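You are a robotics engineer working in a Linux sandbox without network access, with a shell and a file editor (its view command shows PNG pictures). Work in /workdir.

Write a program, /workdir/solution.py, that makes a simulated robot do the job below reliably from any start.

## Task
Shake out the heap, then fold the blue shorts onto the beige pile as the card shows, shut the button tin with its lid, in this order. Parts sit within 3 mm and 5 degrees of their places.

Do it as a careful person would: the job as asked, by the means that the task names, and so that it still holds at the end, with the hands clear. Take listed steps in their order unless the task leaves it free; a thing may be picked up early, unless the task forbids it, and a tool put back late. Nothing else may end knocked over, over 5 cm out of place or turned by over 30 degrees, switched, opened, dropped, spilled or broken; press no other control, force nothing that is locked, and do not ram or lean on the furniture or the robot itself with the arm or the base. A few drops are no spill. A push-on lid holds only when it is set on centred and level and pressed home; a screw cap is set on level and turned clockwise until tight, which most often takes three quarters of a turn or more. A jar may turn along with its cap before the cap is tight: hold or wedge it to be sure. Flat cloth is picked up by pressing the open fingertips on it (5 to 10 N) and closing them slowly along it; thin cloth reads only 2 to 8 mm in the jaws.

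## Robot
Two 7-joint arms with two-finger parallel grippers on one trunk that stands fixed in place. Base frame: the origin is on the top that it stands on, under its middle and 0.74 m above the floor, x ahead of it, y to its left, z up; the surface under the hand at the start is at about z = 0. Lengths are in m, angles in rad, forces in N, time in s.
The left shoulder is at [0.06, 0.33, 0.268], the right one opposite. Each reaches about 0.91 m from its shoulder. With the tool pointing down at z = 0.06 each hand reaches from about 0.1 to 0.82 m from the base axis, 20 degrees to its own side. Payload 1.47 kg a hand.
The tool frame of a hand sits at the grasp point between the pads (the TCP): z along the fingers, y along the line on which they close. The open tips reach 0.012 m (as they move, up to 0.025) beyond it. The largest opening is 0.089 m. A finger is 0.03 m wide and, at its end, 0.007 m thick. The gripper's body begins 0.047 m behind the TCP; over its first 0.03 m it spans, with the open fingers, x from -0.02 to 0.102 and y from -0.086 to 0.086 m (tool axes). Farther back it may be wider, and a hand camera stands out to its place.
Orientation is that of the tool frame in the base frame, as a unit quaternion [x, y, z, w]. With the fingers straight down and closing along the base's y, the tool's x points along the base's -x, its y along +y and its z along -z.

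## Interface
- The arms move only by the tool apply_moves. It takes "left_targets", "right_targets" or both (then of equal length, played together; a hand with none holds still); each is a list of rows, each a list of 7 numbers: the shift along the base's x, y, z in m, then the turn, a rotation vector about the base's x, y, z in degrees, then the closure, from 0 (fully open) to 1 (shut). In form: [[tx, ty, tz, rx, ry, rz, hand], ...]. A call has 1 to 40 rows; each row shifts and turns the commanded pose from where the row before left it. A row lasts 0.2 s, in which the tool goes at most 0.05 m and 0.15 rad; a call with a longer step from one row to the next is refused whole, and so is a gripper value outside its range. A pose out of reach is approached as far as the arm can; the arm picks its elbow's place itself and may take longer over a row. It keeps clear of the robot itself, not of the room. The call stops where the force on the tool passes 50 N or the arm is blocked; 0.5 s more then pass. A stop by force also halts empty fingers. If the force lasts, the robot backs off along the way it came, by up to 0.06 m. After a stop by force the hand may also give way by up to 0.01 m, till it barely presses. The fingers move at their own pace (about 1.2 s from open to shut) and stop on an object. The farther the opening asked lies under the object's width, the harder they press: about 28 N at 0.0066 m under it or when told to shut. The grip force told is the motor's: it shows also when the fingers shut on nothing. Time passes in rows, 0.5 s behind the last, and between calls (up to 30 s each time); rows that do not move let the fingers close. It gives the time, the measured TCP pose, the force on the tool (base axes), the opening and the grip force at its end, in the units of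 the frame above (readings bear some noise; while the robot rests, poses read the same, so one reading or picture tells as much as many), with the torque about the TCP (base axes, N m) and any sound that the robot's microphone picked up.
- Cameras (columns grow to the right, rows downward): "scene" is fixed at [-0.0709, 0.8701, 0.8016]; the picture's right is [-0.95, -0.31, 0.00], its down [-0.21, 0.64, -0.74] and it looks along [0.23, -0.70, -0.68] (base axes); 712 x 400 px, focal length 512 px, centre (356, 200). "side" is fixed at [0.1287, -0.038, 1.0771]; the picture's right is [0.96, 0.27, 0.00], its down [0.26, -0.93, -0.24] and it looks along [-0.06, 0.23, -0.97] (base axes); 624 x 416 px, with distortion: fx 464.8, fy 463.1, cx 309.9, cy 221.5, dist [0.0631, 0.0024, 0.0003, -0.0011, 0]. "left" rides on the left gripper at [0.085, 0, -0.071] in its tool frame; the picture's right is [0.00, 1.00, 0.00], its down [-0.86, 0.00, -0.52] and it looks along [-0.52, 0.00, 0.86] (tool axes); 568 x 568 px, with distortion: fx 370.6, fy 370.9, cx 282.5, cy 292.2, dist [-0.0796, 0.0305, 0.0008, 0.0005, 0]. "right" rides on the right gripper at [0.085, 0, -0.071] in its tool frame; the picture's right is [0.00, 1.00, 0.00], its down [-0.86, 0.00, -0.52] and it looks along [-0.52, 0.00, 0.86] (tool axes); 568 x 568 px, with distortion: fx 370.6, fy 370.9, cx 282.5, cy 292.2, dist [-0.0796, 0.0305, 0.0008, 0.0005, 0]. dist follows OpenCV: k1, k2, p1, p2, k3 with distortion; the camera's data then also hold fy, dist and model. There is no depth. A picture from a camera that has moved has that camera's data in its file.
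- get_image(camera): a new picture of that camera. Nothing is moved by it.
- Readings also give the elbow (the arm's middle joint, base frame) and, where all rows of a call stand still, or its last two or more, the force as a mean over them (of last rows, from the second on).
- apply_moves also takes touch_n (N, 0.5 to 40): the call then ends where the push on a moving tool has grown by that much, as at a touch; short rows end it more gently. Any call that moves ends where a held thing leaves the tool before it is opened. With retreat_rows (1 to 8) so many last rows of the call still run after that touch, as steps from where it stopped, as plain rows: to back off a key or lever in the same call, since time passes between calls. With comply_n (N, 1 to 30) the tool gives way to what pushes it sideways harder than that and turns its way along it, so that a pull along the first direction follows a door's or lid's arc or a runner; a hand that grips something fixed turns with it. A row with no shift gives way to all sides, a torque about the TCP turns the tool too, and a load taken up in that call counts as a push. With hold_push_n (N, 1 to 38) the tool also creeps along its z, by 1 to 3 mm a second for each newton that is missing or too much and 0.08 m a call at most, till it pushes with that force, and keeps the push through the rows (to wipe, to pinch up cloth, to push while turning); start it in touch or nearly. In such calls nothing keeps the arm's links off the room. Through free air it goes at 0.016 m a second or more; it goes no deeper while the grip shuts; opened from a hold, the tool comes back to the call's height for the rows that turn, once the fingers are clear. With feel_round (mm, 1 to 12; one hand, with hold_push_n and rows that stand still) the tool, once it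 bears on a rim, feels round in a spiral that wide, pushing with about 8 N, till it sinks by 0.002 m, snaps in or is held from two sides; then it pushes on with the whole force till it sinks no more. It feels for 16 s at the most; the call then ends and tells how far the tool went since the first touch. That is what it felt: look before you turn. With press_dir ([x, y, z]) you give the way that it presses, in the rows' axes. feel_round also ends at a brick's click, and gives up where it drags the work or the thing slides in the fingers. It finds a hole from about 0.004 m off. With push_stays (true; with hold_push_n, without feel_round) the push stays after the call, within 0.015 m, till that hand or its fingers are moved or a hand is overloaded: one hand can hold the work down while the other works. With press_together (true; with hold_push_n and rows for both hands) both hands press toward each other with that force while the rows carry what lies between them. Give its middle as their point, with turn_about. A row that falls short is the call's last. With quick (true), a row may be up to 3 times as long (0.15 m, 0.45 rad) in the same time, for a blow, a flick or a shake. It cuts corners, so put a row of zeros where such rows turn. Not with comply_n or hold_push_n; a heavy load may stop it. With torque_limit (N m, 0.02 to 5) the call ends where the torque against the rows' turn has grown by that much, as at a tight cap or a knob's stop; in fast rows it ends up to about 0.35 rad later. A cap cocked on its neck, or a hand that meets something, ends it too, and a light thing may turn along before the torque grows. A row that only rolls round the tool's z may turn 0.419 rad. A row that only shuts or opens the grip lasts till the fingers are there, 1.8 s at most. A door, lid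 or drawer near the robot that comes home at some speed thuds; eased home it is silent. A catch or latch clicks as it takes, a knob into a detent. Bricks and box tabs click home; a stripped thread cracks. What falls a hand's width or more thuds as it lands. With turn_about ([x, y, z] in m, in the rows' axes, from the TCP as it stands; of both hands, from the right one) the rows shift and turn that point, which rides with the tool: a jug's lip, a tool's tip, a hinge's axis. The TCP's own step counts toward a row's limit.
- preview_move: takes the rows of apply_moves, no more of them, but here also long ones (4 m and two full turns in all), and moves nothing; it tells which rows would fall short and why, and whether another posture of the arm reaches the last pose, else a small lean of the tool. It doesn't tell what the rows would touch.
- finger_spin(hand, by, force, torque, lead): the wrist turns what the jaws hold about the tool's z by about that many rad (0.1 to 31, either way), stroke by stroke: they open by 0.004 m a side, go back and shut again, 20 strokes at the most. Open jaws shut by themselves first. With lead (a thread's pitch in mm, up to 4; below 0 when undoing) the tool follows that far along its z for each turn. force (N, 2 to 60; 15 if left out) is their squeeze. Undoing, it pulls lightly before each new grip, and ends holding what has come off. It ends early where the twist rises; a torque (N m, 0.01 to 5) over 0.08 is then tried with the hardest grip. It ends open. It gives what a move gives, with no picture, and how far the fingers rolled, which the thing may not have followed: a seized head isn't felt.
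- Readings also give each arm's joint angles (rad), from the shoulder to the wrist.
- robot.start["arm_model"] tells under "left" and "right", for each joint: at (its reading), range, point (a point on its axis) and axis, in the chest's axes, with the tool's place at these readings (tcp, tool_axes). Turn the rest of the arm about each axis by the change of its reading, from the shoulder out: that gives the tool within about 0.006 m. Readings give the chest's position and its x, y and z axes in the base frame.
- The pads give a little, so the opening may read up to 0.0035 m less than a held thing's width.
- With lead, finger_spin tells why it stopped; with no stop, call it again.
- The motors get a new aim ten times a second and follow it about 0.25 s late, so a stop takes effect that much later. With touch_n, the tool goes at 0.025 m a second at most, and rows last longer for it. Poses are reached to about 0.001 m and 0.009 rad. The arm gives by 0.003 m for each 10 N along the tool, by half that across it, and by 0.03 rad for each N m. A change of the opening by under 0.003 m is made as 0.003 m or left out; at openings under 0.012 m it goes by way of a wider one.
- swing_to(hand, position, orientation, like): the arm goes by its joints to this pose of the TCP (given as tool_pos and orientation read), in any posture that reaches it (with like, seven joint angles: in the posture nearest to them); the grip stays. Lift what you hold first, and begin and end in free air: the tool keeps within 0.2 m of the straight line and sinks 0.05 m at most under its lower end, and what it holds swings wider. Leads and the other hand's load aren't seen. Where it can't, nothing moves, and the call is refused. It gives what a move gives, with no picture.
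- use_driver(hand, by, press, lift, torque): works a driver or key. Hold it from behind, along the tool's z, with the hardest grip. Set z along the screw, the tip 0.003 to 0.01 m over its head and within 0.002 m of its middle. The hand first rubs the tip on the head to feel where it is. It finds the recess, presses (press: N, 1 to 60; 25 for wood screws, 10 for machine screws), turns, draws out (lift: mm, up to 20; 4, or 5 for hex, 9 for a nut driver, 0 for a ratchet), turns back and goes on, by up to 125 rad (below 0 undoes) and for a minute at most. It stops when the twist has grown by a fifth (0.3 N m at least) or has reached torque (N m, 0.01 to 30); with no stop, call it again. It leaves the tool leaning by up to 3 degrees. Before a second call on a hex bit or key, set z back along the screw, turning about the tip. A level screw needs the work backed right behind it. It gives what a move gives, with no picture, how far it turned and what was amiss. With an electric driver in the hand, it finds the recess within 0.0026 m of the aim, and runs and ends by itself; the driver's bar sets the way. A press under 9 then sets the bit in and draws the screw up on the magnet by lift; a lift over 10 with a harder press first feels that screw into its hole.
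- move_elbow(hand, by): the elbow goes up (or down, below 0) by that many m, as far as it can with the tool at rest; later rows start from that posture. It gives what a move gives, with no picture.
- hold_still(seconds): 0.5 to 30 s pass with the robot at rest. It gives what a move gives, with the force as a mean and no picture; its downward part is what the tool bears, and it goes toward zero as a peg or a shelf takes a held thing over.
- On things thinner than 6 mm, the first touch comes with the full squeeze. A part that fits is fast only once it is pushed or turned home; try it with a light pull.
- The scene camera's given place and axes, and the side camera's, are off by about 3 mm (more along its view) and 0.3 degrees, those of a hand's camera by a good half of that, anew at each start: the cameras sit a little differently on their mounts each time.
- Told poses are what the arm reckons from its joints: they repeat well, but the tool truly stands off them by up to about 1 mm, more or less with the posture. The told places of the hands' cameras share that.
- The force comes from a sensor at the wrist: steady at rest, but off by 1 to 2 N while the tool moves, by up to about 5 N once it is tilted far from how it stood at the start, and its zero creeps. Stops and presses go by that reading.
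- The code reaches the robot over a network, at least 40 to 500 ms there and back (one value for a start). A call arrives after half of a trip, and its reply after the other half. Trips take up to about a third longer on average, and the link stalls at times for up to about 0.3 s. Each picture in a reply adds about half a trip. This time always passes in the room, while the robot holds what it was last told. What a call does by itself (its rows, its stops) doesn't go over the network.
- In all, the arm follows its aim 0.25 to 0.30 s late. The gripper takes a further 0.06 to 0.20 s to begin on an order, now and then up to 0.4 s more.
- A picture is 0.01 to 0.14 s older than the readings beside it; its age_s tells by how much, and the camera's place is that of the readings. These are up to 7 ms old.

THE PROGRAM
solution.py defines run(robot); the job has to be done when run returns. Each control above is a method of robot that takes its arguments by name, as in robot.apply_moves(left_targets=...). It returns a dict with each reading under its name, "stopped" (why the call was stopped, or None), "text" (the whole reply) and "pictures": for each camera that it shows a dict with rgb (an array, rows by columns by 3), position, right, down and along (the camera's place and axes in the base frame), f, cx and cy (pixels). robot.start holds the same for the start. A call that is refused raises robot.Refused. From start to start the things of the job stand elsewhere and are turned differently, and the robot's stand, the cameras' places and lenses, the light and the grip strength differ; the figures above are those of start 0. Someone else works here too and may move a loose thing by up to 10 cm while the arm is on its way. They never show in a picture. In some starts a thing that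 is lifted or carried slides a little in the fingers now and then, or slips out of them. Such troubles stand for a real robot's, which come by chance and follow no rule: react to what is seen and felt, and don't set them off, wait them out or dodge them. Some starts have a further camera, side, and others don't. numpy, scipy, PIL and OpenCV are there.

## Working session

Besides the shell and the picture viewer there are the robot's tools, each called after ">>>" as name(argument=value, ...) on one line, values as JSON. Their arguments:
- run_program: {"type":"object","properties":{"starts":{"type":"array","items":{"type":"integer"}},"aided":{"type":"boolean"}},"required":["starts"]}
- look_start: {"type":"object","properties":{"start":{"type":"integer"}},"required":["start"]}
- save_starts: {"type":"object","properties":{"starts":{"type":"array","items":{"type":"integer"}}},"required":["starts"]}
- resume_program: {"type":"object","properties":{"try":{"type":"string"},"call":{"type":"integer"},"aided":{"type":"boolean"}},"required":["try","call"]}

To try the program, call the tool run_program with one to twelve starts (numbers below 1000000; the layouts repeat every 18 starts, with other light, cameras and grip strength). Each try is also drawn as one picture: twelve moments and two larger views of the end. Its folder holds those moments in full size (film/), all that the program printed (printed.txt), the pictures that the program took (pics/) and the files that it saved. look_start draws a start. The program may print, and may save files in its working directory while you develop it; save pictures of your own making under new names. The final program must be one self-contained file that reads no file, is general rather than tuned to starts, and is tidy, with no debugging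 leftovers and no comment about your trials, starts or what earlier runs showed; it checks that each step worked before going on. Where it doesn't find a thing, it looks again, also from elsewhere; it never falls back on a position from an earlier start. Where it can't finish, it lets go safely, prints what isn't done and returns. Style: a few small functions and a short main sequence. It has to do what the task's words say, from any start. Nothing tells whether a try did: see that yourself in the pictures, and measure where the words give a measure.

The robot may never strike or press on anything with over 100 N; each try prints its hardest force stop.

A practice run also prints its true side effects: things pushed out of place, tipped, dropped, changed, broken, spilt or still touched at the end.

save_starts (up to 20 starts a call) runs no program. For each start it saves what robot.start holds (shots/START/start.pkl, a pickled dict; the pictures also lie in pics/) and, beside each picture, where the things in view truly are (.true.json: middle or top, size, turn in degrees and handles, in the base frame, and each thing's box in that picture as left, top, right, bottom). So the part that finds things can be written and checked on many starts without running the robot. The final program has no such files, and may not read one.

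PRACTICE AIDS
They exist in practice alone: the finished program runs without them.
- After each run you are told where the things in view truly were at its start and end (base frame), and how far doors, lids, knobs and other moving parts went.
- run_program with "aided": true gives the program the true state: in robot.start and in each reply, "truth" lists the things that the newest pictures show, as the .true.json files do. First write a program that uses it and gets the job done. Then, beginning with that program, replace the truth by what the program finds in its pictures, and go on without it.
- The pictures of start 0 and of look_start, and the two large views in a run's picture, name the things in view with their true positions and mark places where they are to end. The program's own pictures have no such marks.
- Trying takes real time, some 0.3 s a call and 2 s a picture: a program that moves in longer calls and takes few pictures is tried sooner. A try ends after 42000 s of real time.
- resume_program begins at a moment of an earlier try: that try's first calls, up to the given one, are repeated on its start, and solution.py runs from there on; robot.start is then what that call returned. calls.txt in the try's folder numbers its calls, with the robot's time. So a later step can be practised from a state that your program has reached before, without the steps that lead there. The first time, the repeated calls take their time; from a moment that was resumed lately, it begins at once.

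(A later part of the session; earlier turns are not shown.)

```bash
cd /workdir; cat sur/cl2.py; cat sur/hb.py; cat sur/h1.py; cat sur/seq.py; cat sur/b2.py
```

```text
"""my own rough cloth model (projective dynamics), for rehearsing hand paths"""
import numpy as np,cv2,time,copy,scipy.sparse as sp
from scipy.spatial import cKDTree
from scipy.spatial.transform import Rotation as Rot
src=open(__file__.replace('cl2','cl')).read()
exec(src[src.index('HALF='):src.index('K=16')]); exec(src[src.index('def sheet'):])
def cross(a,b): return a[:,[1,2,0]]*b[:,[2,0,1]]-a[:,[2,0,1]]*b[:,[1,2,0]]
def dot(a,b): return np.einsum('ij,ij->i',a,b)
def nrm(a): return np.sqrt(dot(a,a))+1e-12
class Sim:
    def __init__(s,h=0.026,Lg=0.016,mu_t=0.3,mu_c=0.6,dt=0.0025,pile=(0.193,-0.531),air=2.0,ks=3,th=0.004,damp=0.6):
        s.V,s.T=V,T=mesh(h); s.N=N=len(V); s.pile=np.array(pile[:2]); s.__dict__.update(mu_t=mu_t,mu_c=mu_c,dt=dt,air=air,th=th,ks=ks,damp=damp,h=h)
        ed={}
        for t in T:
            for i in range(3): ed.setdefault(tuple(sorted((t[i],t[(i+1)%3]))),[]).append(t[(i+2)%3])
        E=np.array(list(ed)); s.L=nrm(V[E[:,0]]-V[E[:,1]])
        s.D=sp.csr_matrix((np.tile([1.,-1],len(E)),(np.repeat(np.arange(len(E)),2),E.ravel())),shape=(len(E),N)); s.Dt=(ks*s.D.T).tocsr()
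        ar=lambda a,b,c:abs((b-a)[0]*(c-a)[1]-(b-a)[1]*(c-a)[0])/2
        cot=lambda a,b,c:(b-a)@(c-a)/(2*ar(a,b,c)); Q=np.zeros((N,N)); area=sum(ar(*V[t]) for t in T)
        for (a,b),o in ed.items():
            if len(o)==2:
                c,d=o; c01,c02,c03,c04=cot(V[a],V[b],V[c]),cot(V[a],V[b],V[d]),cot(V[b],V[a],V[c]),cot(V[b],V[a],V[d])
                k=np.array([c03+c04,c01+c02,-c01-c03,-c02-c04]); i=[a,b,c,d]; Q[np.ix_(i,i)]+=np.outer(k,k)/(ar(V[a],V[b],V[c])+ar(V[a],V[b],V[d]))
        s.A=np.eye(N)+ks*(s.D.T@s.D).toarray()+Q*Lg**3*9.81*dt*dt*N/area
        rim=np.array([e for e,o in ed.items() if len(o)==1])
        s.S=np.vstack([np.repeat(np.arange(N)[:,None],3,1),rim[:,[0,1,1]],T]); s.W=np.vstack([np.tile([1.,0,0],(N,1)),np.tile([.5,.5,0],(len(rim),1)),np.full((len(T),3),1/3)])
        s.P=sp.csr_matrix((s.W.ravel(),(np.repeat(np.arange(len(s.S)),3),s.S.ravel())),shape=(len(s.S),N)); s.P.eliminate_zeros(); s.Pt=s.P.T.tocsr()
        s.SV=s.P@V; s.TV=V[T].mean(1); s.VT=sp.csr_matrix((np.ones(T.size),(T.ravel(),np.repeat(np.arange(len(T)),3))),shape=(N,len(T)))
        px,py=s.pile
        s.boxes=[(np.array(a),np.array(b),m) for a,b,m in(([-.3,-.65,-.7],[.497,.71,0],mu_t),([px-.02,py-.01,-.02],[px+.285,py+.335,.008],mu_t),([px,py,-.02],[px+.27,py+.196,.04],mu_c),([px+.075,py+.1,-.02],[px+.27,py+.297,.036],mu_c))]
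        s.X=np.c_[V,np.zeros(N)]; s.v=np.zeros((N,3)); s.hand={}; s.held={}; s.shots=[]; s.t=0; s.n=0; s.keys=np.zeros(0,int); s.side=np.zeros(0); s.factor()
    def set(s,X): s.X=np.array(X,float); s.v[:]=0; s.n=0
    def factor(s):
        s.pin=np.array([i for l in s.held.values() for i,_ in l],int); A=s.A.copy(); A[s.pin,s.pin]+=300; s.inv=np.linalg.inv(A)
    def vid(s,d,o): return int(np.linalg.norm(s.V-[d,o],axis=1).argmin())
    def grab(s,name,ids,at=None):
        at=s.X[ids].mean(0) if at is None else np.array(at,float); s.hand[name]=np.r_[at,0,0,0]; s.held[name]=[(i,s.X[i]-at) for i in ids]; s.factor()
    def drop(s,name): s.held.pop(name); s.hand.pop(name); s.factor()
    def under(s,p,z=-0.01,r=0.024):
        X=s.X; D=np.linalg.norm(X[:,:2]-p,axis=1)+(X[:,2]<z); out=[]
        for i in np.argsort(D):
            if D[i]<r and all(np.linalg.norm(s.V[i]-s.V[j])>0.06 for j in out): out.append(int(i))
        return out
    def bary(s,p,t):
        a,b,c=(s.X[s.T[t,k]] for k in range(3)); n=cross(b-a,c-a); l=nrm(n); n/=l[:,None]; r=p-a
        w1=dot(cross(r,c-a),n)/l; w2=dot(cross(b-a,r),n)/l
        return np.stack([1-w1-w2,w1,w2],1),n,dot(r,n)
    def pairs(s):
        Y=s.P@s.X; m=cKDTree(Y).sparse_distance_matrix(cKDTree(s.X[s.T].mean(1)),s.h*0.95,output_type='ndarray'); i,t=m['i'],m['j']
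        k=nrm(s.SV[i]-s.TV[t])>s.h*1.9; i,t=i[k],t[k]; w,n,d=s.bary(Y[i],t); k=(w.min(1)>-0.12)&(abs(d)<0.012); i,t,w,n,d=i[k],t[k],w[k],n[k],d[k]
        keys=i*len(s.T)+t; side=np.sign(d)
        if len(s.keys):
            j=np.minimum(np.searchsorted(s.keys,keys),len(s.keys)-1); old=(s.keys[j]==keys)&(abs(d)<s.th); side[old]=s.side[j[old]]
        o=np.argsort(keys); s.keys,s.side=keys[o],side[o]
        w=np.maximum(w,0); w/=w.sum(1)[:,None]; val=np.c_[s.W[i],-w]
        s.C=sp.csr_matrix((val.ravel(),np.c_[s.S[i],s.T[t]].ravel(),np.arange(len(i)+1)*6),shape=(len(i),s.N)); s.Ct=s.C.T.tocsr(); s.Ca=abs(s.Ct); s.cn=n*side[:,None]; s.cw=dot(val,val)
        s.near=[np.flatnonzero(((Y>a-0.02)&(Y<b+0.02)).all(1)) for a,b,_ in s.boxes]
        s.near=[(k,s.P[k]) for k in s.near]; s.near=[(k,P,P.T.tocsr()) for k,P in s.near]
        n=s.VT@cross(s.X[s.T[:,1]]-s.X[s.T[:,0]],s.X[s.T[:,2]]-s.X[s.T[:,0]]); s.vn=n/nrm(n)[:,None]
    def step(s,pins):
        if s.n%3==0: s.pairs()
        s.n+=1; dt=s.dt; X0=s.X; v=s.v*(1-s.damp*dt)-s.air*dt*dot(s.v,s.vn)[:,None]*s.vn; v[:,2]-=9.81*dt
        Y=X0+v*dt; X=Y.copy(); Y[s.pin]+=300*pins
        om,Xp=1,X
        for k in range(6):
            e=s.D@X; Xn=s.inv@(Y+s.Dt@(e*(s.L/nrm(e))[:,None]))
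            om=1 if k==0 else 2/(2-0.86) if k==1 else 4/(4-0.86*om); X,Xp=om*(Xn-Xp)+Xp,X
        for _ in range(2):
            if len(s.cw):
                r=s.C@X; pen=np.clip(s.th-dot(r,s.cn),0,0.0004); rel=s.C@(X-X0); rel-=dot(rel,s.cn)[:,None]*s.cn
                f=(pen[:,None]*s.cn-rel*np.minimum(1,s.mu_c*pen/nrm(rel))[:,None])/s.cw[:,None]
                load=np.maximum(s.Ca@((pen>0)*np.abs(1/np.sqrt(s.cw))),1); sc=(s.Ca.T@(1/load))/2
                X=X+s.Ct@(f*sc[:,None])
            for (a,b,mu),(k,P,Pt) in zip(s.boxes,s.near):
                if not len(k): continue
                p=P@X; g=p-np.clip(p,a,b); l=nrm(g); n=g/l[:,None]; ins=l<1e-9
                if ins.any():
                    dd=np.c_[b-p[ins],(p[ins]-a)[:,:2]]; j=dd.argmin(1); n[ins]=np.array([[1,0,0],[0,1,0],[0,0,1],[-1,0,0],[0,-1,0.]])[j]; l[ins]=-dd.min(1)
                pen=np.clip(s.th/2-l,0,0.002); rel=P@(X-X0); rel-=dot(rel,n)[:,None]*n
                f=pen[:,None]*n-rel*np.minimum(1,mu*pen/nrm(rel))[:,None]
                X=X+(Pt@f)/np.maximum(Pt@(pen>0),0.5)[:,None]
        X[s.pin]=pins; s.v=(X-X0)/dt; s.X=X; s.t+=dt
    def move(s,t=None,speed=0.2,**goals):
        a={h:s.hand[h].copy() for h in goals}; b={h:np.r_[g,a[h][len(g):]] for h,g in goals.items()}
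        t=t or max([np.linalg.norm((b[h]-a[h])[:3]) for h in goals]+[0.2*speed])/speed; n=max(1,round(t/s.dt)); u=np.arange(1,n+1)[:,None]/n; pins=[np.zeros((n,0,3))]
        for h,l in s.held.items():
            p=a[h]+(b[h]-a[h])*u if h in goals else np.tile(s.hand[h],(n,1)); s.hand[h]=p[-1].copy()
            pins.append(p[:,None,:3]+np.einsum('nij,kj->nki',Rot.from_rotvec(p[:,3:],degrees=True).as_matrix(),np.array([o for _,o in l])))
        for p in np.concatenate(pins,1): s.step(p)
    def save(s): return copy.deepcopy({k:getattr(s,k) for k in('X','v','hand','held','keys','side')})
    def load(s,st): s.__dict__.update(copy.deepcopy(st)); s.n=0; s.factor()
import textwrap
ns=dict(globals())
for a,b in(('    def corners','    def save'),('    def view','def sheet')): exec(textwrap.dedent(src[src.index(a):src.index(b)]),ns)
for k in('corners','tell','view'): setattr(Sim,k,ns[k])
from seq import *
import os
def params(n):
    r=np.random.default_rng(100+n)
    return dict(Lg=0.012+0.007*(n%10)/9,mu_c=r.uniform(0.3,0.6),mu_t=0.35,air=r.uniform(0.3,2.5),h=[0.029,0.033][n%2],dt=0.003,pile=(0.19,r.uniform(-0.53,-0.42))),r
def make(n):
    k,r=params(n); s=Sim(**k); x,y=r.uniform(0.165,0.2),r.uniform(-0.05,0.02)
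    X=np.c_[x+s.V[:,0],y+s.V[:,1],np.full(s.N,0.003)]; X[:,2]+=np.clip((s.pile[1]+0.40-X[:,1])/0.06,0,1)*0.04
    s.set(X); s.grab('r',list({s.vid(0.463,-0.3),s.vid(0.432,-0.295),s.vid(0.463,-0.27),s.vid(0.432,-0.265)})); s.grab('a',[s.vid(0,0.1),s.vid(0,-0.1)])
    R=Rot.from_euler('y',70*(1 if n%4<2 else -1),degrees=True)*Rot.from_euler('z',-45,degrees=True)
    s.move(0.8,r=[x+0.415,y-0.295,0.06,*R.as_rotvec(degrees=True)]); s.move(0.8); s.drop('a'); s.move(0.2)
    ids=[i for i,_ in s.held['r']]; s.drop('r'); s.grab('r',ids)
    return s.save()
def sim(n):
    s=Sim(**params(n)[0]); s.load(STATES[n]); s.k=n; return s
def take(s,down):
    c=s.corners(); o=(c[2]+c[3])[:2]/2; edge=np.interp(down,[0,0.04,0.15,0.28],[0.185,0.187,0.232,0.265]); inn=0.024*(s.k%3>0)
    s.grab('l',list({s.vid(down-0.014,-edge+inn),s.vid(down+0.014,-edge+inn)})); return o,edge
def mismatch(s):
    top=np.flatnonzero(s.V[:,1]<-1e-6); m=cKDTree(s.V).query(s.V[top]*[1,-1])[1]; d=s.X[top]-s.X[m]; line=abs(s.V[top,0]-0.25)<0.04
    hip=line&(s.V[top,1]<-0.24)
    return np.r_[nrm(d)[line].max(),d[hip].mean(0)[:2],s.X[top][line,2].max()]
def trial(a):
    n,f,kw=a; s=sim(n); f(s,**kw); m=mismatch(s)
    s.view(f'{n} {np.round(1000*m).astype(int).tolist()}',size=200,span=0.46); return m,s.shots[-1]
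def bench(variants,ns=range(10)):
    out=[]
    with Pool(2) as p:
        for f,kw in variants:
            R=p.map(trial,[(n,f,kw) for n in ns],1); M=1000*np.array([r[0] for r in R]); out.append([r[1] for r in R])
            print(f.__name__,kw,M[:,0].round().astype(int).tolist(),'hip',np.median(M[:,1:3],0).round(),flush=True)
    sheet(out)
def old(s,down=0.02,arc=(0.12,0.19)):
    o,e=take(s,down); a={h:s.hand[h][:2].copy() for h in'lr'}; b={'l':o+[down,e-0.03],'r':o+[0.41,0.265]}
    for t in(20,45,70,90,110,135,160,180):
        u=(1-np.cos(np.radians(t)))/2
        s.move(**{h:[*(a[h]+u*(b[h]-a[h])),0.02+0.04*(1-t/180)+k*np.sin(np.radians(t)),-25*min(t/30,1)*(h=='l')] for h,k in zip('lr',arc)})
    s.move(0.5); s.move(0.3,l=[*s.hand['l'][:2],0.012]); s.drop('r'); s.move(1.0)
if os.path.exists('open.pk'): STATES=pickle.load(open('open.pk','rb'))
if __name__=='__main__':
    with Pool(2) as p: pickle.dump(p.map(make,range(20),1),open('open.pk','wb'))
from hb import *
def tri(s,down=0.02,taut=0.0,top=(0.15,0.22),speed=0.2,over=0.0):
    o,e=take(s,down); a={h:s.hand[h][:3].copy() for h in'lr'}
    rest={h:s.V[[i for i,_ in s.held[h]]].mean(0)*[1,-1] for h in'lr'}; L=np.linalg.norm(rest['l']-rest['r'])+taut
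    for u,z in((0.06,0.45),(0.25,0.85),(0.5,1),(0.85,0.25),(1+over,0.0),(1,0)):
        g={h:np.r_[a[h][:2]+u*(o+rest[h]-a[h][:2]),0.02+0.04*(1-min(u,1))+z*(k-0.04)] for h,k in zip('lr',top)}
        d=g['r']-g['l']; g['r'][0]=g['l'][0]+np.sqrt(L*L-d[1]**2-d[2]**2)
        s.move(l=[*g['l'],-25],r=g['r'],speed=speed)
    s.move(0.5); s.move(0.3,l=[*s.hand['l'][:2],0.012]); s.drop('r'); s.move(1.0)
if __name__=='__main__': bench([(old,{}),(tri,{}),(tri,dict(taut=0.006)),(tri,dict(down=0.13,top=(0.18,0.22)))])
from cl2 import *
import pickle,sys
from multiprocessing import Pool
def hd(a): return np.array([np.cos(np.radians(a)),np.sin(np.radians(a))])
def opened(s,y=-0.03,x=0.178):
    """flat, the left hem over the edge, the right hem held"""
    X=np.c_[x+s.V[:,0],y+s.V[:,1],np.full(s.N,0.003)]; X[:,2]+=np.clip((s.pile[1]+0.40-X[:,1])/0.06,0,1)*0.04
    s.set(X); s.grab('r',[s.vid(0.437,-0.27)]); s.grab('a',[s.vid(0,0.1),s.vid(0,-0.1)])
    s.move(0.6,r=[0.595,y-0.27,0.055]); s.move(0.8); s.drop('a'); s.move(0.3)
def hfold(s,arc=(0.12,0.19),hem=(0.41,0.08),wend=-0.03):
    c=s.corners(); o=(c[2]+c[3])[:2]/2; left=c[2][1]-o[1]
    s.grab('l',[s.vid(0.026,-0.165)])
    a={h:s.hand[h][:2].copy() for h in'lr'}; b={'l':o+[0.026,left+wend],'r':o+[hem[0],left+hem[1]]}
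    for t in(20,45,70,90,110,135,160,180):
        u=(1-np.cos(np.radians(t)))/2
        s.move(**{h:[*(a[h]+u*(b[h]-a[h])),0.035+0.04*(1-t/180)+k*np.sin(np.radians(t))] for h,k in zip('lr',arc)})
    s.move(0.5); s.move(0.5,l=[*s.hand['l'][:2],0.008]); s.drop('r'); s.move(1.0)
def band(s,outs=(0.16,0.025)):
    X=s.X; w=X[s.V[:,0]<0.001]; o=w[w[:,1].argmin()][:2]
    s.grab('r',s.under(o+[0.005,outs[1]])); 
    if 'l' in s.held: s.drop('l')
    s.move(0.4); w=s.X[s.V[:,0]<0.001]; p=w[abs(w[:,1]-o[1]-outs[0]).argmin()][:2]
    s.grab('l',s.under(p)); s.half=np.linalg.norm(s.hand['l'][:2]-s.hand['r'][:2])/2; s.mid=s.hand['r'][1]-o[1]+s.half
    return o
def pair(s,x,y,z,turn=0,tilt=0,**k):
    a,l=s.half*hd(tilt); s.move(**{h:[*(np.array([x,y])+g*a*hd(turn+90)),z-g*l] for h,g in(('l',1),('r',-1))},**k)
def shake(s,n=3,d=0.08):
    for _ in range(n):
        for g in(-1,1): s.move(0.3,**{h:p[:3]+[0,0,g*d] for h,p in s.hand.items()}); s.move(0.1)
def slay(s,o,tilt=8,skew=0,hem=0.08,over=0.02):
    sl=np.tan(np.radians(tilt))
    def above(hang,down,turn,out=0,tilt=tilt,**k): pair(s,*(s.pile+[down,s.mid+hang*sl+out]),0.04+hang,turn,tilt,**k)
    pair(s,o[0]+0.1,o[1]+s.mid,0.22,speed=0.3); pair(s,0.36,-0.1,0.6,0,tilt,speed=0.3); shake(s); s.move(0.8); s.tell('hang'); s.view('hang',180,5)
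    above(0.47,hem,-tilt-skew,t=2.4); s.move(1.0); s.tell('over')
    above(0.43,hem,-tilt-skew,speed=0.13); above(0.23,0.27+over,-tilt-skew,speed=0.13); s.move(0.5); s.view('legs',-50,35); s.tell('legs')
    above(0.2,0.23,tilt,speed=0.13); above(0.08,0.09,tilt/2,speed=0.13); above(0.022,0.02,0,tilt=0,speed=0.1)
    s.drop('l'); s.drop('r'); s.move(0.8); s.tell('done')
def score(s,tag=''):
    L=s.X[:,:2]-s.pile; off=np.r_[L.min(0),L.max(0)]-[-0.001,0,0.272,0.306]
    s.view(f'{tag} top{1000*s.X[:,2].max():.0f} {np.round(1000*off).astype(int).tolist()}',span=0.42,mid=[*(s.pile+[0.135,0.15]),0.04])
def many(f,args):
    with Pool(2) as p: sheet(p.map(f,args,1))
def doubled(s,strip=0.045,rot=0,x=0.175,y=-0.04):
    d,o=s.V.T; top=o<-1e-6; u=abs(o); z=np.where(top,0.007,0.002)+top*0.012*(u<0.035)+0.005*(u<1e-6)
    edge=np.interp(d,[0,0.04,0.15,0.28,0.463],[0.185,0.187,0.232,0.265,0.30]); line=edge-strip*np.interp(d,[0,0.12,0.3,0.46],[0.35,0.8,1,0.9])
    over=top&(u>line); z=z+over*0.012; u=np.where(over,2*line-u,u)
    P=np.c_[d,u]; a=np.radians(rot); P[top]=P[top]+np.c_[u*a,0*u][top]
    s.set(np.c_[P+[x,y],z]); s.grab('a',[s.vid(0,0.15),s.vid(0,0.03),s.vid(0,-0.03),s.vid(0,-0.15)]); s.move(1.2); s.drop('a'); s.move(0.1)
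def band2(s,outs=(0.16,0.025)):
    w=s.X[s.V[:,0]<0.001]; o=w[w[:,1].argmin()][:2]; top=np.flatnonzero(s.V[:,0]<0.001)
    for h,k in zip('lr',outs):
        ids=[int(i) for i in top if abs(s.X[i,1]-o[1]-k)<0.019]
        s.grab(h,ids,[s.X[ids,0].mean(),o[1]+k,0.005])
    s.half=np.linalg.norm(s.hand['l'][:2]-s.hand['r'][:2])/2; s.mid=s.hand['r'][1]-o[1]+s.half
    return o
def pair(s,x,y,z,turn=0,tilt=0,**k):
    a,l=s.half*hd(tilt); r=(Rot.from_euler('z',turn,degrees=True)*Rot.from_euler('x',-tilt,degrees=True)).as_rotvec(degrees=True)
    s.move(**{h:[*(np.array([x,y])+g*a*hd(turn+90)),z-g*l,*r] for h,g in(('l',1),('r',-1))},**k)
def hung(k,tilt=15):
    s=Sim(**k); doubled(s); o=band2(s)
    pair(s,o[0]+0.1,o[1]+s.mid,0.22,0,tilt/2,speed=0.3); pair(s,0.36,-0.1,0.6,0,tilt+4,speed=0.3); shake(s,2); pair(s,0.36,-0.1,0.6,0,tilt,t=0.5); return s
def path(s,pts,speed=0.13):
    for p in pts: pair(s,*(s.pile+[p[0],s.mid+p[1]]),0.04+p[2],p[3],p[4],**(dict(t=p[5]) if len(p)>5 else dict(speed=speed)))
def end(s,tag=''):
    s.drop('l'); s.drop('r'); s.move(0.8); score(s,tag)
from bench import *
def near(s,p,r=0.03):
    """per layer, the two vertices nearest to p"""
    out=[]
    for g in(1,-1):
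        D=np.hypot((s.X[:,0]-p[0])*1.5,s.X[:,1]-p[1])+(g*s.V[:,1]<-1e-6)+(s.X[:,2]<-0.01); out+=[int(i) for i in np.argsort(D)[:1]]
    return sorted(set(out))
def t(a):
    n,strip,lay=a; k,r=params(n); s=Sim(**k); doubled(s,strip,r.uniform(-3,3)); fold=0.255
    for h,o in(('l',0.235-strip*0.7),('r',0.01)): s.grab(h,near(s,[0.175+fold,-0.04+o]))
    a,b=s.hand['l'].copy(),s.hand['r'].copy(); ref=np.array([0.175,-0.04]); sp={h:s.hand[h][:2]-ref for h in'lr'}; reach=(sp['l'][0]+sp['r'][0])/2
    def go(org,back,z,**k): s.move(**{h:[*(org+sp[h]-[back,0]),z] for h in'lr'},**k)
    go(ref,0.03,0.18); go(ref,0.08,0.38); shake(s,2,0.06)
    def over(down,h,**k): go(s.pile+[0,0.005],reach-down,0.04+h,**k)
    over(0.1,reach+0.08,speed=0.25); s.move(0.6); over(-0.015,reach+0.03,t=1.0); s.move(0.6); over(0.03,reach-0.035,speed=0.23); over(reach-0.04,0.07,speed=0.14); over(reach+0.005,0.02,speed=0.1)
    s.drop('l'); s.drop('r'); s.move(0.6)
    L=s.X[:,:2]-s.pile; off=np.r_[L.min(0),L.max(0)]-[-0.001,0,0.272,0.306]; r=rough(s)
    s.view(f'{1000*r[0]:.0f}/{1000*r[1]:.0f} {np.round(1000*off).astype(int).tolist()}'.replace(' ',''),size=170,span=0.42,mid=[*(s.pile+[0.135,0.15]),0.04])
    return s.shots[-1]
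with Pool(2) as p: sheet([p.map(t,[(n,st,0) for n in range(12)],1) for st in(0,0.045)])
```

View /workdir/start0/pics/000_scene.png

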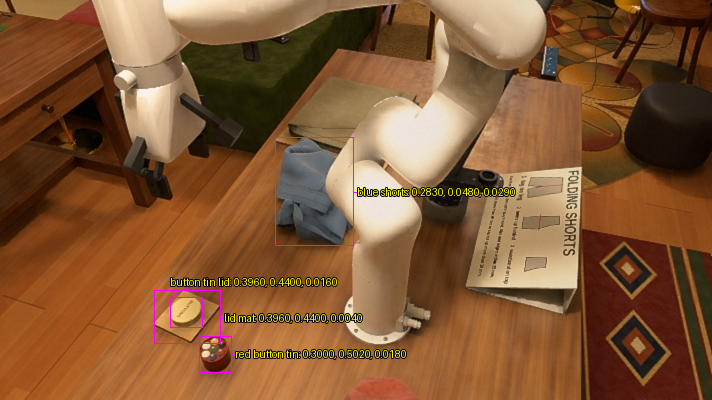

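```bash
cd /workdir; awk '/^def fold_legs/,/^# -+ tin/' old/main019.py; echo ==========; awk '/^def pinch/,/^def take_heap/' old/main018.py;  awk '/^def edge_grip/,/^def check_fold/' old/main018.py; grep -n "^P = \|^S1\|^X2\|^Scoop\|^Grip" old/main018.py old/main019.py
```

```text
def fold_legs(arms, pile, shorts, local):
    """Lay the right half on the left one, by its waist corner and the hem corner that the right hand still holds."""
    right, left = (edge_at(local, 0.025, side) for side in (-1, 1))
    grip = Grip(shorts.at(0.025, right + 0.008), shorts.angle, 0.04)
    pinch(arms, pile, {"left": grip})
    starts = {h: shorts.local(arms.tcp(h)[:2]) for h in HANDS}
    ends = {"left": np.array([0.025, left - 0.025]), "right": np.array([P["hem"], edge_at(local, 0.22, 1) + 0.005 + P["hem_out"]])}
    ends["right"][0] -= max(shorts.at(*ends["right"])[0] - 0.6, 0)

    def swept(turn, rise=0.0, out=0.0):
        share = (1 - np.cos(np.radians(turn))) / 2
        return {h: dict(at=[*shorts.at(*(starts[h] + share * (ends[h] - starts[h]) + [0, out])),
                            TIPS + 0.02 + PILE_TOP * (1 - turn / 180) + radius * np.sin(np.radians(turn)) + rise],
                        lean=[0, -25 * min(turn / 90, 1) * (h == "left")]) for h, radius in (("left", 0.15), ("right", 0.24))}

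    arms.carry(HANDS, *[swept(turn) for turn in (20, 45, 70, 90, 110, 135, 160, 180)])
    note("leg held", arms=arms)
    arms.move({"left": {}, "rows": 5}, hold_push_n=6, push_stays=True)
    arms.move({"right": dict(gap=FULL)}, {"right": dict(up=0.15), "speed": 0.07})
    draw_in(arms, shorts)


def draw_in(arms, shorts):
    """Press the doubled shorts at the waist and slide them in, square, until their fold line lies on the table."""
    spots = {"left": shorts.local(arms.tcp("left")[:2]), "right": np.array([0.05, 0.035])}
    arms.move({"right": tips_at(shorts.at(*spots["right"]), 0.12, yaw=shorts.angle - 90, gap=0.02), "speed": 0.07}, {"right": dict(up=-0.1)})
    arms.move({"right": {}, "rows": 4}, hold_push_n=6)
    note("pressed", arms=arms)
    target = Frame([WAIST_X, shorts.origin[1]], 0)
    turned = {h: dict(at=target.at(*shorts.local(arms.tcp(h)[:2])), yaw=arms.state[h][3] - shorts.angle) for h in HANDS}
    arms.move(turned, speed=0.012, hold_push_n=6)
    arms.move({h: dict(up=0.014) for h in HANDS}, {"left": dict(gap=0.04), "right": dict(up=0.1)})
    here = arms.tcp("left")
    arms.move({"left": dict(at=here + [0, P["brush"], 0.012]), "speed": 0.02}, {"left": dict(at=here + [0.02, P["brush"] + 0.02, 0.1])})


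def doubled_shorts(cloth):
    """Frame of the doubled shorts, with the origin at the waist end of their fold."""
    points = GRID[cloth]
    corner = points[np.argmax(points @ [-1, -1])]
    rough = Frame(corner, 0).local(points)
    downs = np.arange(0.04, 0.23, 0.02)
    slope, offset = np.polyfit(downs, [edge_at(rough, down, -1) for down in downs], 1)
    shorts = Frame(corner + [0, offset], np.degrees(np.arctan(slope)))
    local = shorts.local(points)
    shorts = Frame(shorts.at(np.percentile(local[(local[:, 1] > 0.02) & (local[:, 1] < 0.17), 0], 1), 0), shorts.angle)
    fit = overlap(cloth, shorts, HALF, 0.26)
    note("doubled", cloth=cloth, frame=shorts, fit=fit)
    if fit < 0.75:
        raise Trouble("the legs do not lie on each other")
    return shorts


def take_fold_line(arms, pile, shorts, local):
    """Pinch both ends of the fold line, and look under the left one whether the lower leg came along."""
    for more in (0.0, 0.01, 0.02):
        gaps = {"left": P["gap"] + more / 2, "right": 0.05}
        downs = {"left": P["fold"] + P["skew"], "right": P["fold"]}
        edges = {h: edge_at(local, downs[h], SIDE[h]) for h in HANDS}
        bites = {"left": P["bite"] + more, "right": 0.02}
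        grips = {h: Grip(shorts.at(downs[h], edges[h] - SIDE[h] * bites[h]), shorts.angle + 90 * SIDE[h], gaps[h],
                         -P["lean"] * shorts.axes[1] * (h == "left")) for h in HANDS}
        pinch(arms, pile, {h: grips[h] for h in (["left"] if more else HANDS)}, thickness=0.01, force=P["force"])
        arms.carry(HANDS, {"left": dict(up=0.09)})
        under = [[*shorts.at(downs["left"] + d, edges["left"] - o), 0.003] for d in (-0.01, 0, 0.01) for o in (0.01, 0.02, 0.03)]
        pic = arms.picture("left")
        left_behind = sample(pic, blue(pic, -0.15), [under]).mean()
        note("scooped", arms=arms, at=grips["left"].at, left_behind=left_behind)
        if left_behind < 0.5:
            return grips
        arms.move({"left": dict(up=-0.08)}, {"left": dict(gap=gaps["left"])}, {"left": dict(up=0.08)})
    raise Trouble("the lower leg does not come along")


def fold_onto_pile(arms, pile, y):
    """Lift the doubled shorts by their fold line and draw them out on the pile, waistband on top."""
    cloth = survey(arms, pile, y + 0.1)
    shorts = doubled_shorts(cloth)
    grips = take_fold_line(arms, pile, shorts, shorts.local(GRID[cloth]))
    spots = {h: shorts.local(g.at) - [g.gap / 2 - 0.005, 0] for h, g in grips.items()}

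    def pair(frame, back, z, lean=0.0, wider=0.0, **more):
        return {**{h: tips_at(frame.at(spots[h][0] - back, spots[h][1] + wider * (h == "left")), z, -lean * frame.axes[0],
                              yaw=frame.angle + 90 * SIDE[h]) for h in HANDS}, **more}

    arms.carry(HANDS, pair(shorts, 0.03, 0.18), pair(shorts, 0.08, 0.38))
    before = arms.tcp("left")
    arms.carry(HANDS, pair(shorts, 0.08, 0.38, wider=0.05), touch_n=3)
    spots["left"][1] += (arms.tcp("left") - before)[:2] @ shorts.axes[1] - 0.006
    note("stretched", arms=arms, spots=spots)
    target, reach = Frame(pile.at(0, 0.005), pile.angle), np.mean([spot[0] for spot in spots.values()])

    def over(down, height, **more):
        return pair(target, reach - down, PILE_TOP + height, 30, **more)

    arms.carry(HANDS, pair(shorts, 0.08, 0.38), *shake(HANDS, 2, 0.06), over(0.1, reach + 0.08, speed=0.05), {"rows": 2})
    note("over pile", arms=arms)
    arms.carry(HANDS, over(-0.015, reach + 0.03, rows=5), {"rows": 2}, over(0.03, reach - 0.035), over(reach - 0.04, 0.07, speed=0.03),
               over(reach, 0.028, speed=0.02), speed=0.05)
    note("on pile", arms=arms)
    arms.move({h: dict(gap=0.05) for h in HANDS}, over(reach + 0.005, 0.045, speed=0.02), over(reach + 0.03, 0.16))


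def check_fold(arms, pile):
    """Look whether the shorts cover the pile to its edges and stick out nowhere."""
    arms.move({"right": overhead("right", *pile.at(0.15, 0.15), 0.55), "left": overhead("left", 0.36, 0.15)}, speed=0.08)
    pic = arms.picture("right")
    cloth = largest(ndimage.binary_opening(sample(pic, blue(pic, -0.05), plane(PILE_TOP + 0.01)) > 0.5, iterations=2))
    local = pile.local(GRID[cloth]) if cloth.any() else np.zeros((1, 2))
    off = np.array([local.min(0), local.max(0)]) - PILE_BOX
    fit = overlap(cloth, pile, FOLDED, 1)
    note("done", arms=arms, pile=pile, off=off, fit=fit)
    if P["redo"] and (max(abs(off).max(), abs(off[1] - off[0]).max()) > 0.022 or fit < 0.85):
        raise Trouble("the shorts do not lie neatly on the pile")


def regain(arms, pile):
    """Get the shorts into one hand, from wherever they are; tells which."""
    holders = [h for h in HANDS if arms.holds(h)]
    if len(holders) == 2:
        return hand_over(arms, min(HANDS, key=lambda h: arms.tcp(h)[2]), 0.2)
    arms.move({h: dict(gap=FULL) for h in HANDS if h not in holders}, {h: dict(z=max(arms.tcp(h)[2], 0.25)) for h in HANDS})
    return holders[0] if holders else take_heap(arms, pile)


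def fold_shorts(arms):
    pile = arms.pile = arms.pile or locate_pile(arms)
    y = np.clip(pile.at(0.135, 0.46)[1], -0.05, -0.01)
    fold_legs(arms, pile, *shake_out(arms, pile, y, regain(arms, pile)))
    fold_onto_pile(arms, pile, y)
    check_fold(arms, pile)


# ---------------------------------------------------------------- tin
==========
def pinch(arms, pile, grips, thickness=0.006, force=6):
    """Press the open fingertips on the cloth and close them along it."""
    floor = ground(pile)
    under = {h: floor[np.linalg.norm(GRID - g.at - g.shift, axis=2) < 0.025 + g.gap / 2] for h, g in grips.items()}
    z = {h: under[h].max() + thickness + 0.004 for h in grips}
    sink = max(z[h] - under[h].min() for h in grips)
    arms.move({**{h: tips_at(g.at + g.shift, z[h] + 0.08, g.leans[0], yaw=g.yaw, gap=g.gap) for h, g in grips.items()}, "speed": 0.08},
              {h: dict(up=-0.08) for h in grips})
    still = {h: {} for h in grips}
    arms.carry(grips, {**still, "rows": int(sink / 0.0032) + 1},
               {**{h: tips_at(g.at, z[h], g.leans[1], gap=0.0) for h, g in grips.items()}, "rows": 6}, still, hold_push_n=force)


def take_heap(arms, pile):
def edge_grip(shorts, local, hand, kind):
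    g, inward = GRIPS[kind], -SIDE[hand] * shorts.axes[1]
    scoop = kind[0] == "S"
    down = min(0.245 if scoop else 0.262, TABLE_EDGE - (0.01 if scoop else g["gap"] / 2) - max(shorts.at(0, 0)[0], shorts.at(0, 0.26)[0]))
    out = edge_at(local, down, SIDE[hand]) - SIDE[hand] * g["bite"]
    return Grip(shorts.at(down, out), shorts.angle + (0 if scoop else 90 * SIDE[hand]), g["gap"], -inward * g["gap"] / 2 * scoop,
                np.outer(g["leans"], inward))


def fold_onto_pile(arms, pile, y):
    """Lift the doubled shorts by their fold line and draw them out on the pile, waistband on top."""
    cloth = survey(arms, pile, y + 0.1)
    shorts = doubled_shorts(cloth)
    local = shorts.local(GRID[cloth])
    kinds = {"right": P["right"]}
    for n, kinds["left"] in enumerate(P["left"]):
        grips = {h: edge_grip(shorts, local, h, kinds[h]) for h in HANDS}
        pinch(arms, pile, {h: grips[h] for h in (["left"] if n else HANDS)}, thickness=0.01, force=GRIPS[kinds["left"]]["force"])
        if note("scooped", arms=arms, kinds=kinds, grips=grips):
            break
    spots = {h: shorts.local(g.at) for h, g in grips.items()}
    scoop = {h: kinds[h][0] == "S" for h in HANDS}
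    ends = {h: spots[h][0] - (0 if scoop[h] else grips[h].gap / 2 - 0.005) for h in HANDS}
    wider = 0.0

    def pair(frame, back, z, lean=0.0, extra=0.0, apart=0.0, **more):
        return {**{h: tips_at(frame.at(ends[h] - back, spots[h][1] + (wider + extra) * (h == "left") + SIDE[h] * apart * scoop[h]), z,
                              -SIDE[h] * P["hold"] * frame.axes[1] if scoop[h] else -lean * frame.axes[0],
                              yaw=frame.angle + grips[h].yaw - shorts.angle) for h in HANDS}, **more}

    arms.carry(HANDS, pair(shorts, 0.03, 0.18), pair(shorts, 0.08, 0.38))
    before = arms.tcp("left")
    arms.carry(HANDS, pair(shorts, 0.08, 0.38, extra=0.05), touch_n=3)
    wider = (arms.tcp("left") - before)[:2] @ shorts.axes[1] - 0.006
    note("stretched", arms=arms, wider=wider, spots=spots)
    target, reach = Frame(pile.at(0, 0.005), pile.angle), np.mean(list(ends.values()))

    def over(down, height, **more):
        return pair(target, reach - down, PILE_TOP + height, 30, **more)

    arms.carry(HANDS, pair(shorts, 0.08, 0.38), *shake(HANDS, 2, 0.06), over(0.1, reach + 0.08, speed=0.05), {"rows": 2})
    note("over pile", arms=arms)
    start = [over(0.03, reach + 0.04, rows=2), over(0.03, reach + 0.01), over(0.04, reach - 0.035)] if P["swing"] else \
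        [over(-0.015, reach + 0.03, rows=5), {"rows": 2}, over(0.03, reach - 0.035)]
    arms.carry(HANDS, *start, over(reach - 0.04, 0.07, speed=0.03), over(reach, 0.028, speed=0.02), speed=0.05)
    note("on pile", arms=arms)
    arms.move({h: dict(gap=0.025 if scoop[h] else 0.05) for h in HANDS}, over(reach + 0.005, 0.045, apart=0.05, speed=0.02),
              over(reach + 0.03, 0.16, apart=0.07))
    note("done", arms=arms, pile=pile)


def regain(arms, pile):
    """Get the shorts into one hand, from wherever they are; tells which."""
    holders = [h for h in HANDS if arms.holds(h)]
    if len(holders) == 2:
        return hand_over(arms, min(HANDS, key=lambda h: arms.tcp(h)[2]), 0.2)
    arms.move({h: dict(gap=FULL) for h in HANDS if h not in holders}, {h: dict(z=max(arms.tcp(h)[2], 0.25)) for h in HANDS})
    return holders[0] if holders else take_heap(arms, pile)


def fold_shorts(arms):
    pile = locate_pile(arms)
    y = pile.at(0.135, 0.46)[1]
    shake_out(arms, pile, y, regain(arms, pile))
    fold_legs(arms, pile, y)
    fold_onto_pile(arms, pile, y)


# ---------------------------------------------------------------- tin

def look_for(arms, disc, spot, height, yaw, reach):
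    """Look down with the left hand, the spot a little ahead of what the fingers may hold."""
    goal = dict(at=[*(spot - 0.07 * heading(yaw)), height - 0.105], yaw=yaw, lean=31 * heading(yaw))
    arms.move({"left": goal}, speed=0.07)
    return find_disc(arms.picture("left"), disc, spot, reach)


def locate_disc(arms, disc):
    """Middle of a round thing, from two opposite views, in which the camera's errors cancel."""
    for x, y, yaw in ((0.30, 0.40, 70), (0.30, 0.54, -70), (0.36, 0.47, 0)):
        spot = look_for(arms, disc, np.array([x, y]), 0.42, yaw, 0.2)
        if spot is not None:
            first, second = (look_for(arms, disc, spot, 0.25, yaw, 0.05) for yaw in (-80, 100))
            if first is not None and second is not None and np.linalg.norm(first - second) < 0.015:
                return (first + second) / 2
    raise Trouble(f"the {disc.name} is not seen")


def lower_on(arms, spot, start, end):
    """Lower the upright left hand over a spot until it touches."""
    arms.move({"left": dict(at=[*spot, 0.11], yaw=30, lean=[0, 0]), "speed": 0.07}, {"left": dict(z=start)})
    arms.move({"left": dict(z=end)}, touch_n=3)


def feel_top(arms, spot):
    arms.move({"left": dict(z=max(arms.tcp("left")[2], 0.1))}, {"left": dict(gap=0.02)})
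    lower_on(arms, spot, 0.085, 0.03)
    return arms.tcp("left")[2] - TIPS


def take_lid(arms):
    lid = locate_disc(arms, LID)
    top = feel_top(arms, lid)
    note("lid top", arms=arms, top=top, at=lid)
    if top < 0.012:
        raise Trouble("the lid is not where it was seen")
    arms.move({"left": dict(up=0.015)})
    arms.move({"left": dict(gap=0.075)}, {"left": dict(z=top + 0.008)}, {"left": dict(gap=0.0)}, {"left": dict(z=0.12)})
    if abs(arms.width("left") - 2 * LID.radius) > 0.004:
        raise Trouble("the lid is not in the fingers")


def shut_tin(arms):
    take_lid(arms)
    tin = locate_disc(arms, TIN)
    if not arms.holds("left"):
        raise Trouble("the lid has left the fingers")
    lower_on(arms, tin, 0.075, 0.04)
    note("lid set", arms=arms, at=tin)
    if arms.tcp("left")[2] < 0.043:
        raise Trouble("the tin is not under the lid")
    arms.move({"left": dict(gap=0.075)})
    feel_top(arms, tin)
    arms.move({"left": {}, "rows": 5}, hold_push_n=25)
    top = arms.tcp("left")[2] - TIPS
    note("lid pressed", arms=arms, top=top, at=tin)
    arms.move({"left": dict(z=0.12)})
    if abs(top - SHUT.top) > 0.004 or look_for(arms, SHUT, tin, 0.3, 30, 0.008) is None:
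        raise Trouble("the lid does not sit on the tin")


# ---------------------------------------------------------------- job

def let_go(arms):
    """Set down on the free middle of the table whatever the hands hold, and lift them clear."""
    for h in HANDS:
        if arms.holds(h):
            arms.move({h: dict(z=max(arms.tcp(h)[2], 0.2))}, {h: dict(at=[0.33, 0.12 + 0.13 * SIDE[h], 0.2], lean=[0, 0])}, {h: dict(z=0.07)})
            arms.move({h: dict(z=0.025)}, touch_n=3)
        arms.move({h: dict(gap=FULL)}, {h: dict(z=max(arms.tcp(h)[2], 0.25))})


def attempt(arms, step, times):
    for _ in range(times):
        try:
            step(arms)
            return True
        except Trouble as trouble:
            note("trouble", arms=arms, what=trouble)
    return False


def run(robot):
    arms = Arms(robot)
    arms.swing("right", **overhead("right", 0.36, -0.36, 0.465))
    arms.swing("left", **overhead("left", 0.32, 0.2))
    if P["lid"]:
        for _ in range(3):
            if attempt(arms, shut_tin, 1):
                break
            let_go(arms)
    if P["cloth"]:
        attempt(arms, fold_shorts, 3)
old/main018.py:29:P = dict(spread=(0.86, 0.86), late=0, first=False, lift1=0.16, brush=0.03, left=["S1"], right="S1", hold=50, swing=True, lid=False, cloth=True)
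old/main018.py:36:Grip = namedtuple("Grip", "at yaw gap shift leans", defaults=(np.zeros(2), np.zeros((2, 2))))
old/main019.py:30:P = dict(yaws=(60, 0, 110, 30), spread=0.86, brush=0.03, hem=0.42, hem_out=0.026, bite=0.015, gap=0.07, lean=0, force=9, skew=0.016, fold=0.262, lid=False, cloth=True, redo=False)
old/main019.py:33:Grip = namedtuple("Grip", "at yaw gap lean", defaults=(np.zeros(2),))
```

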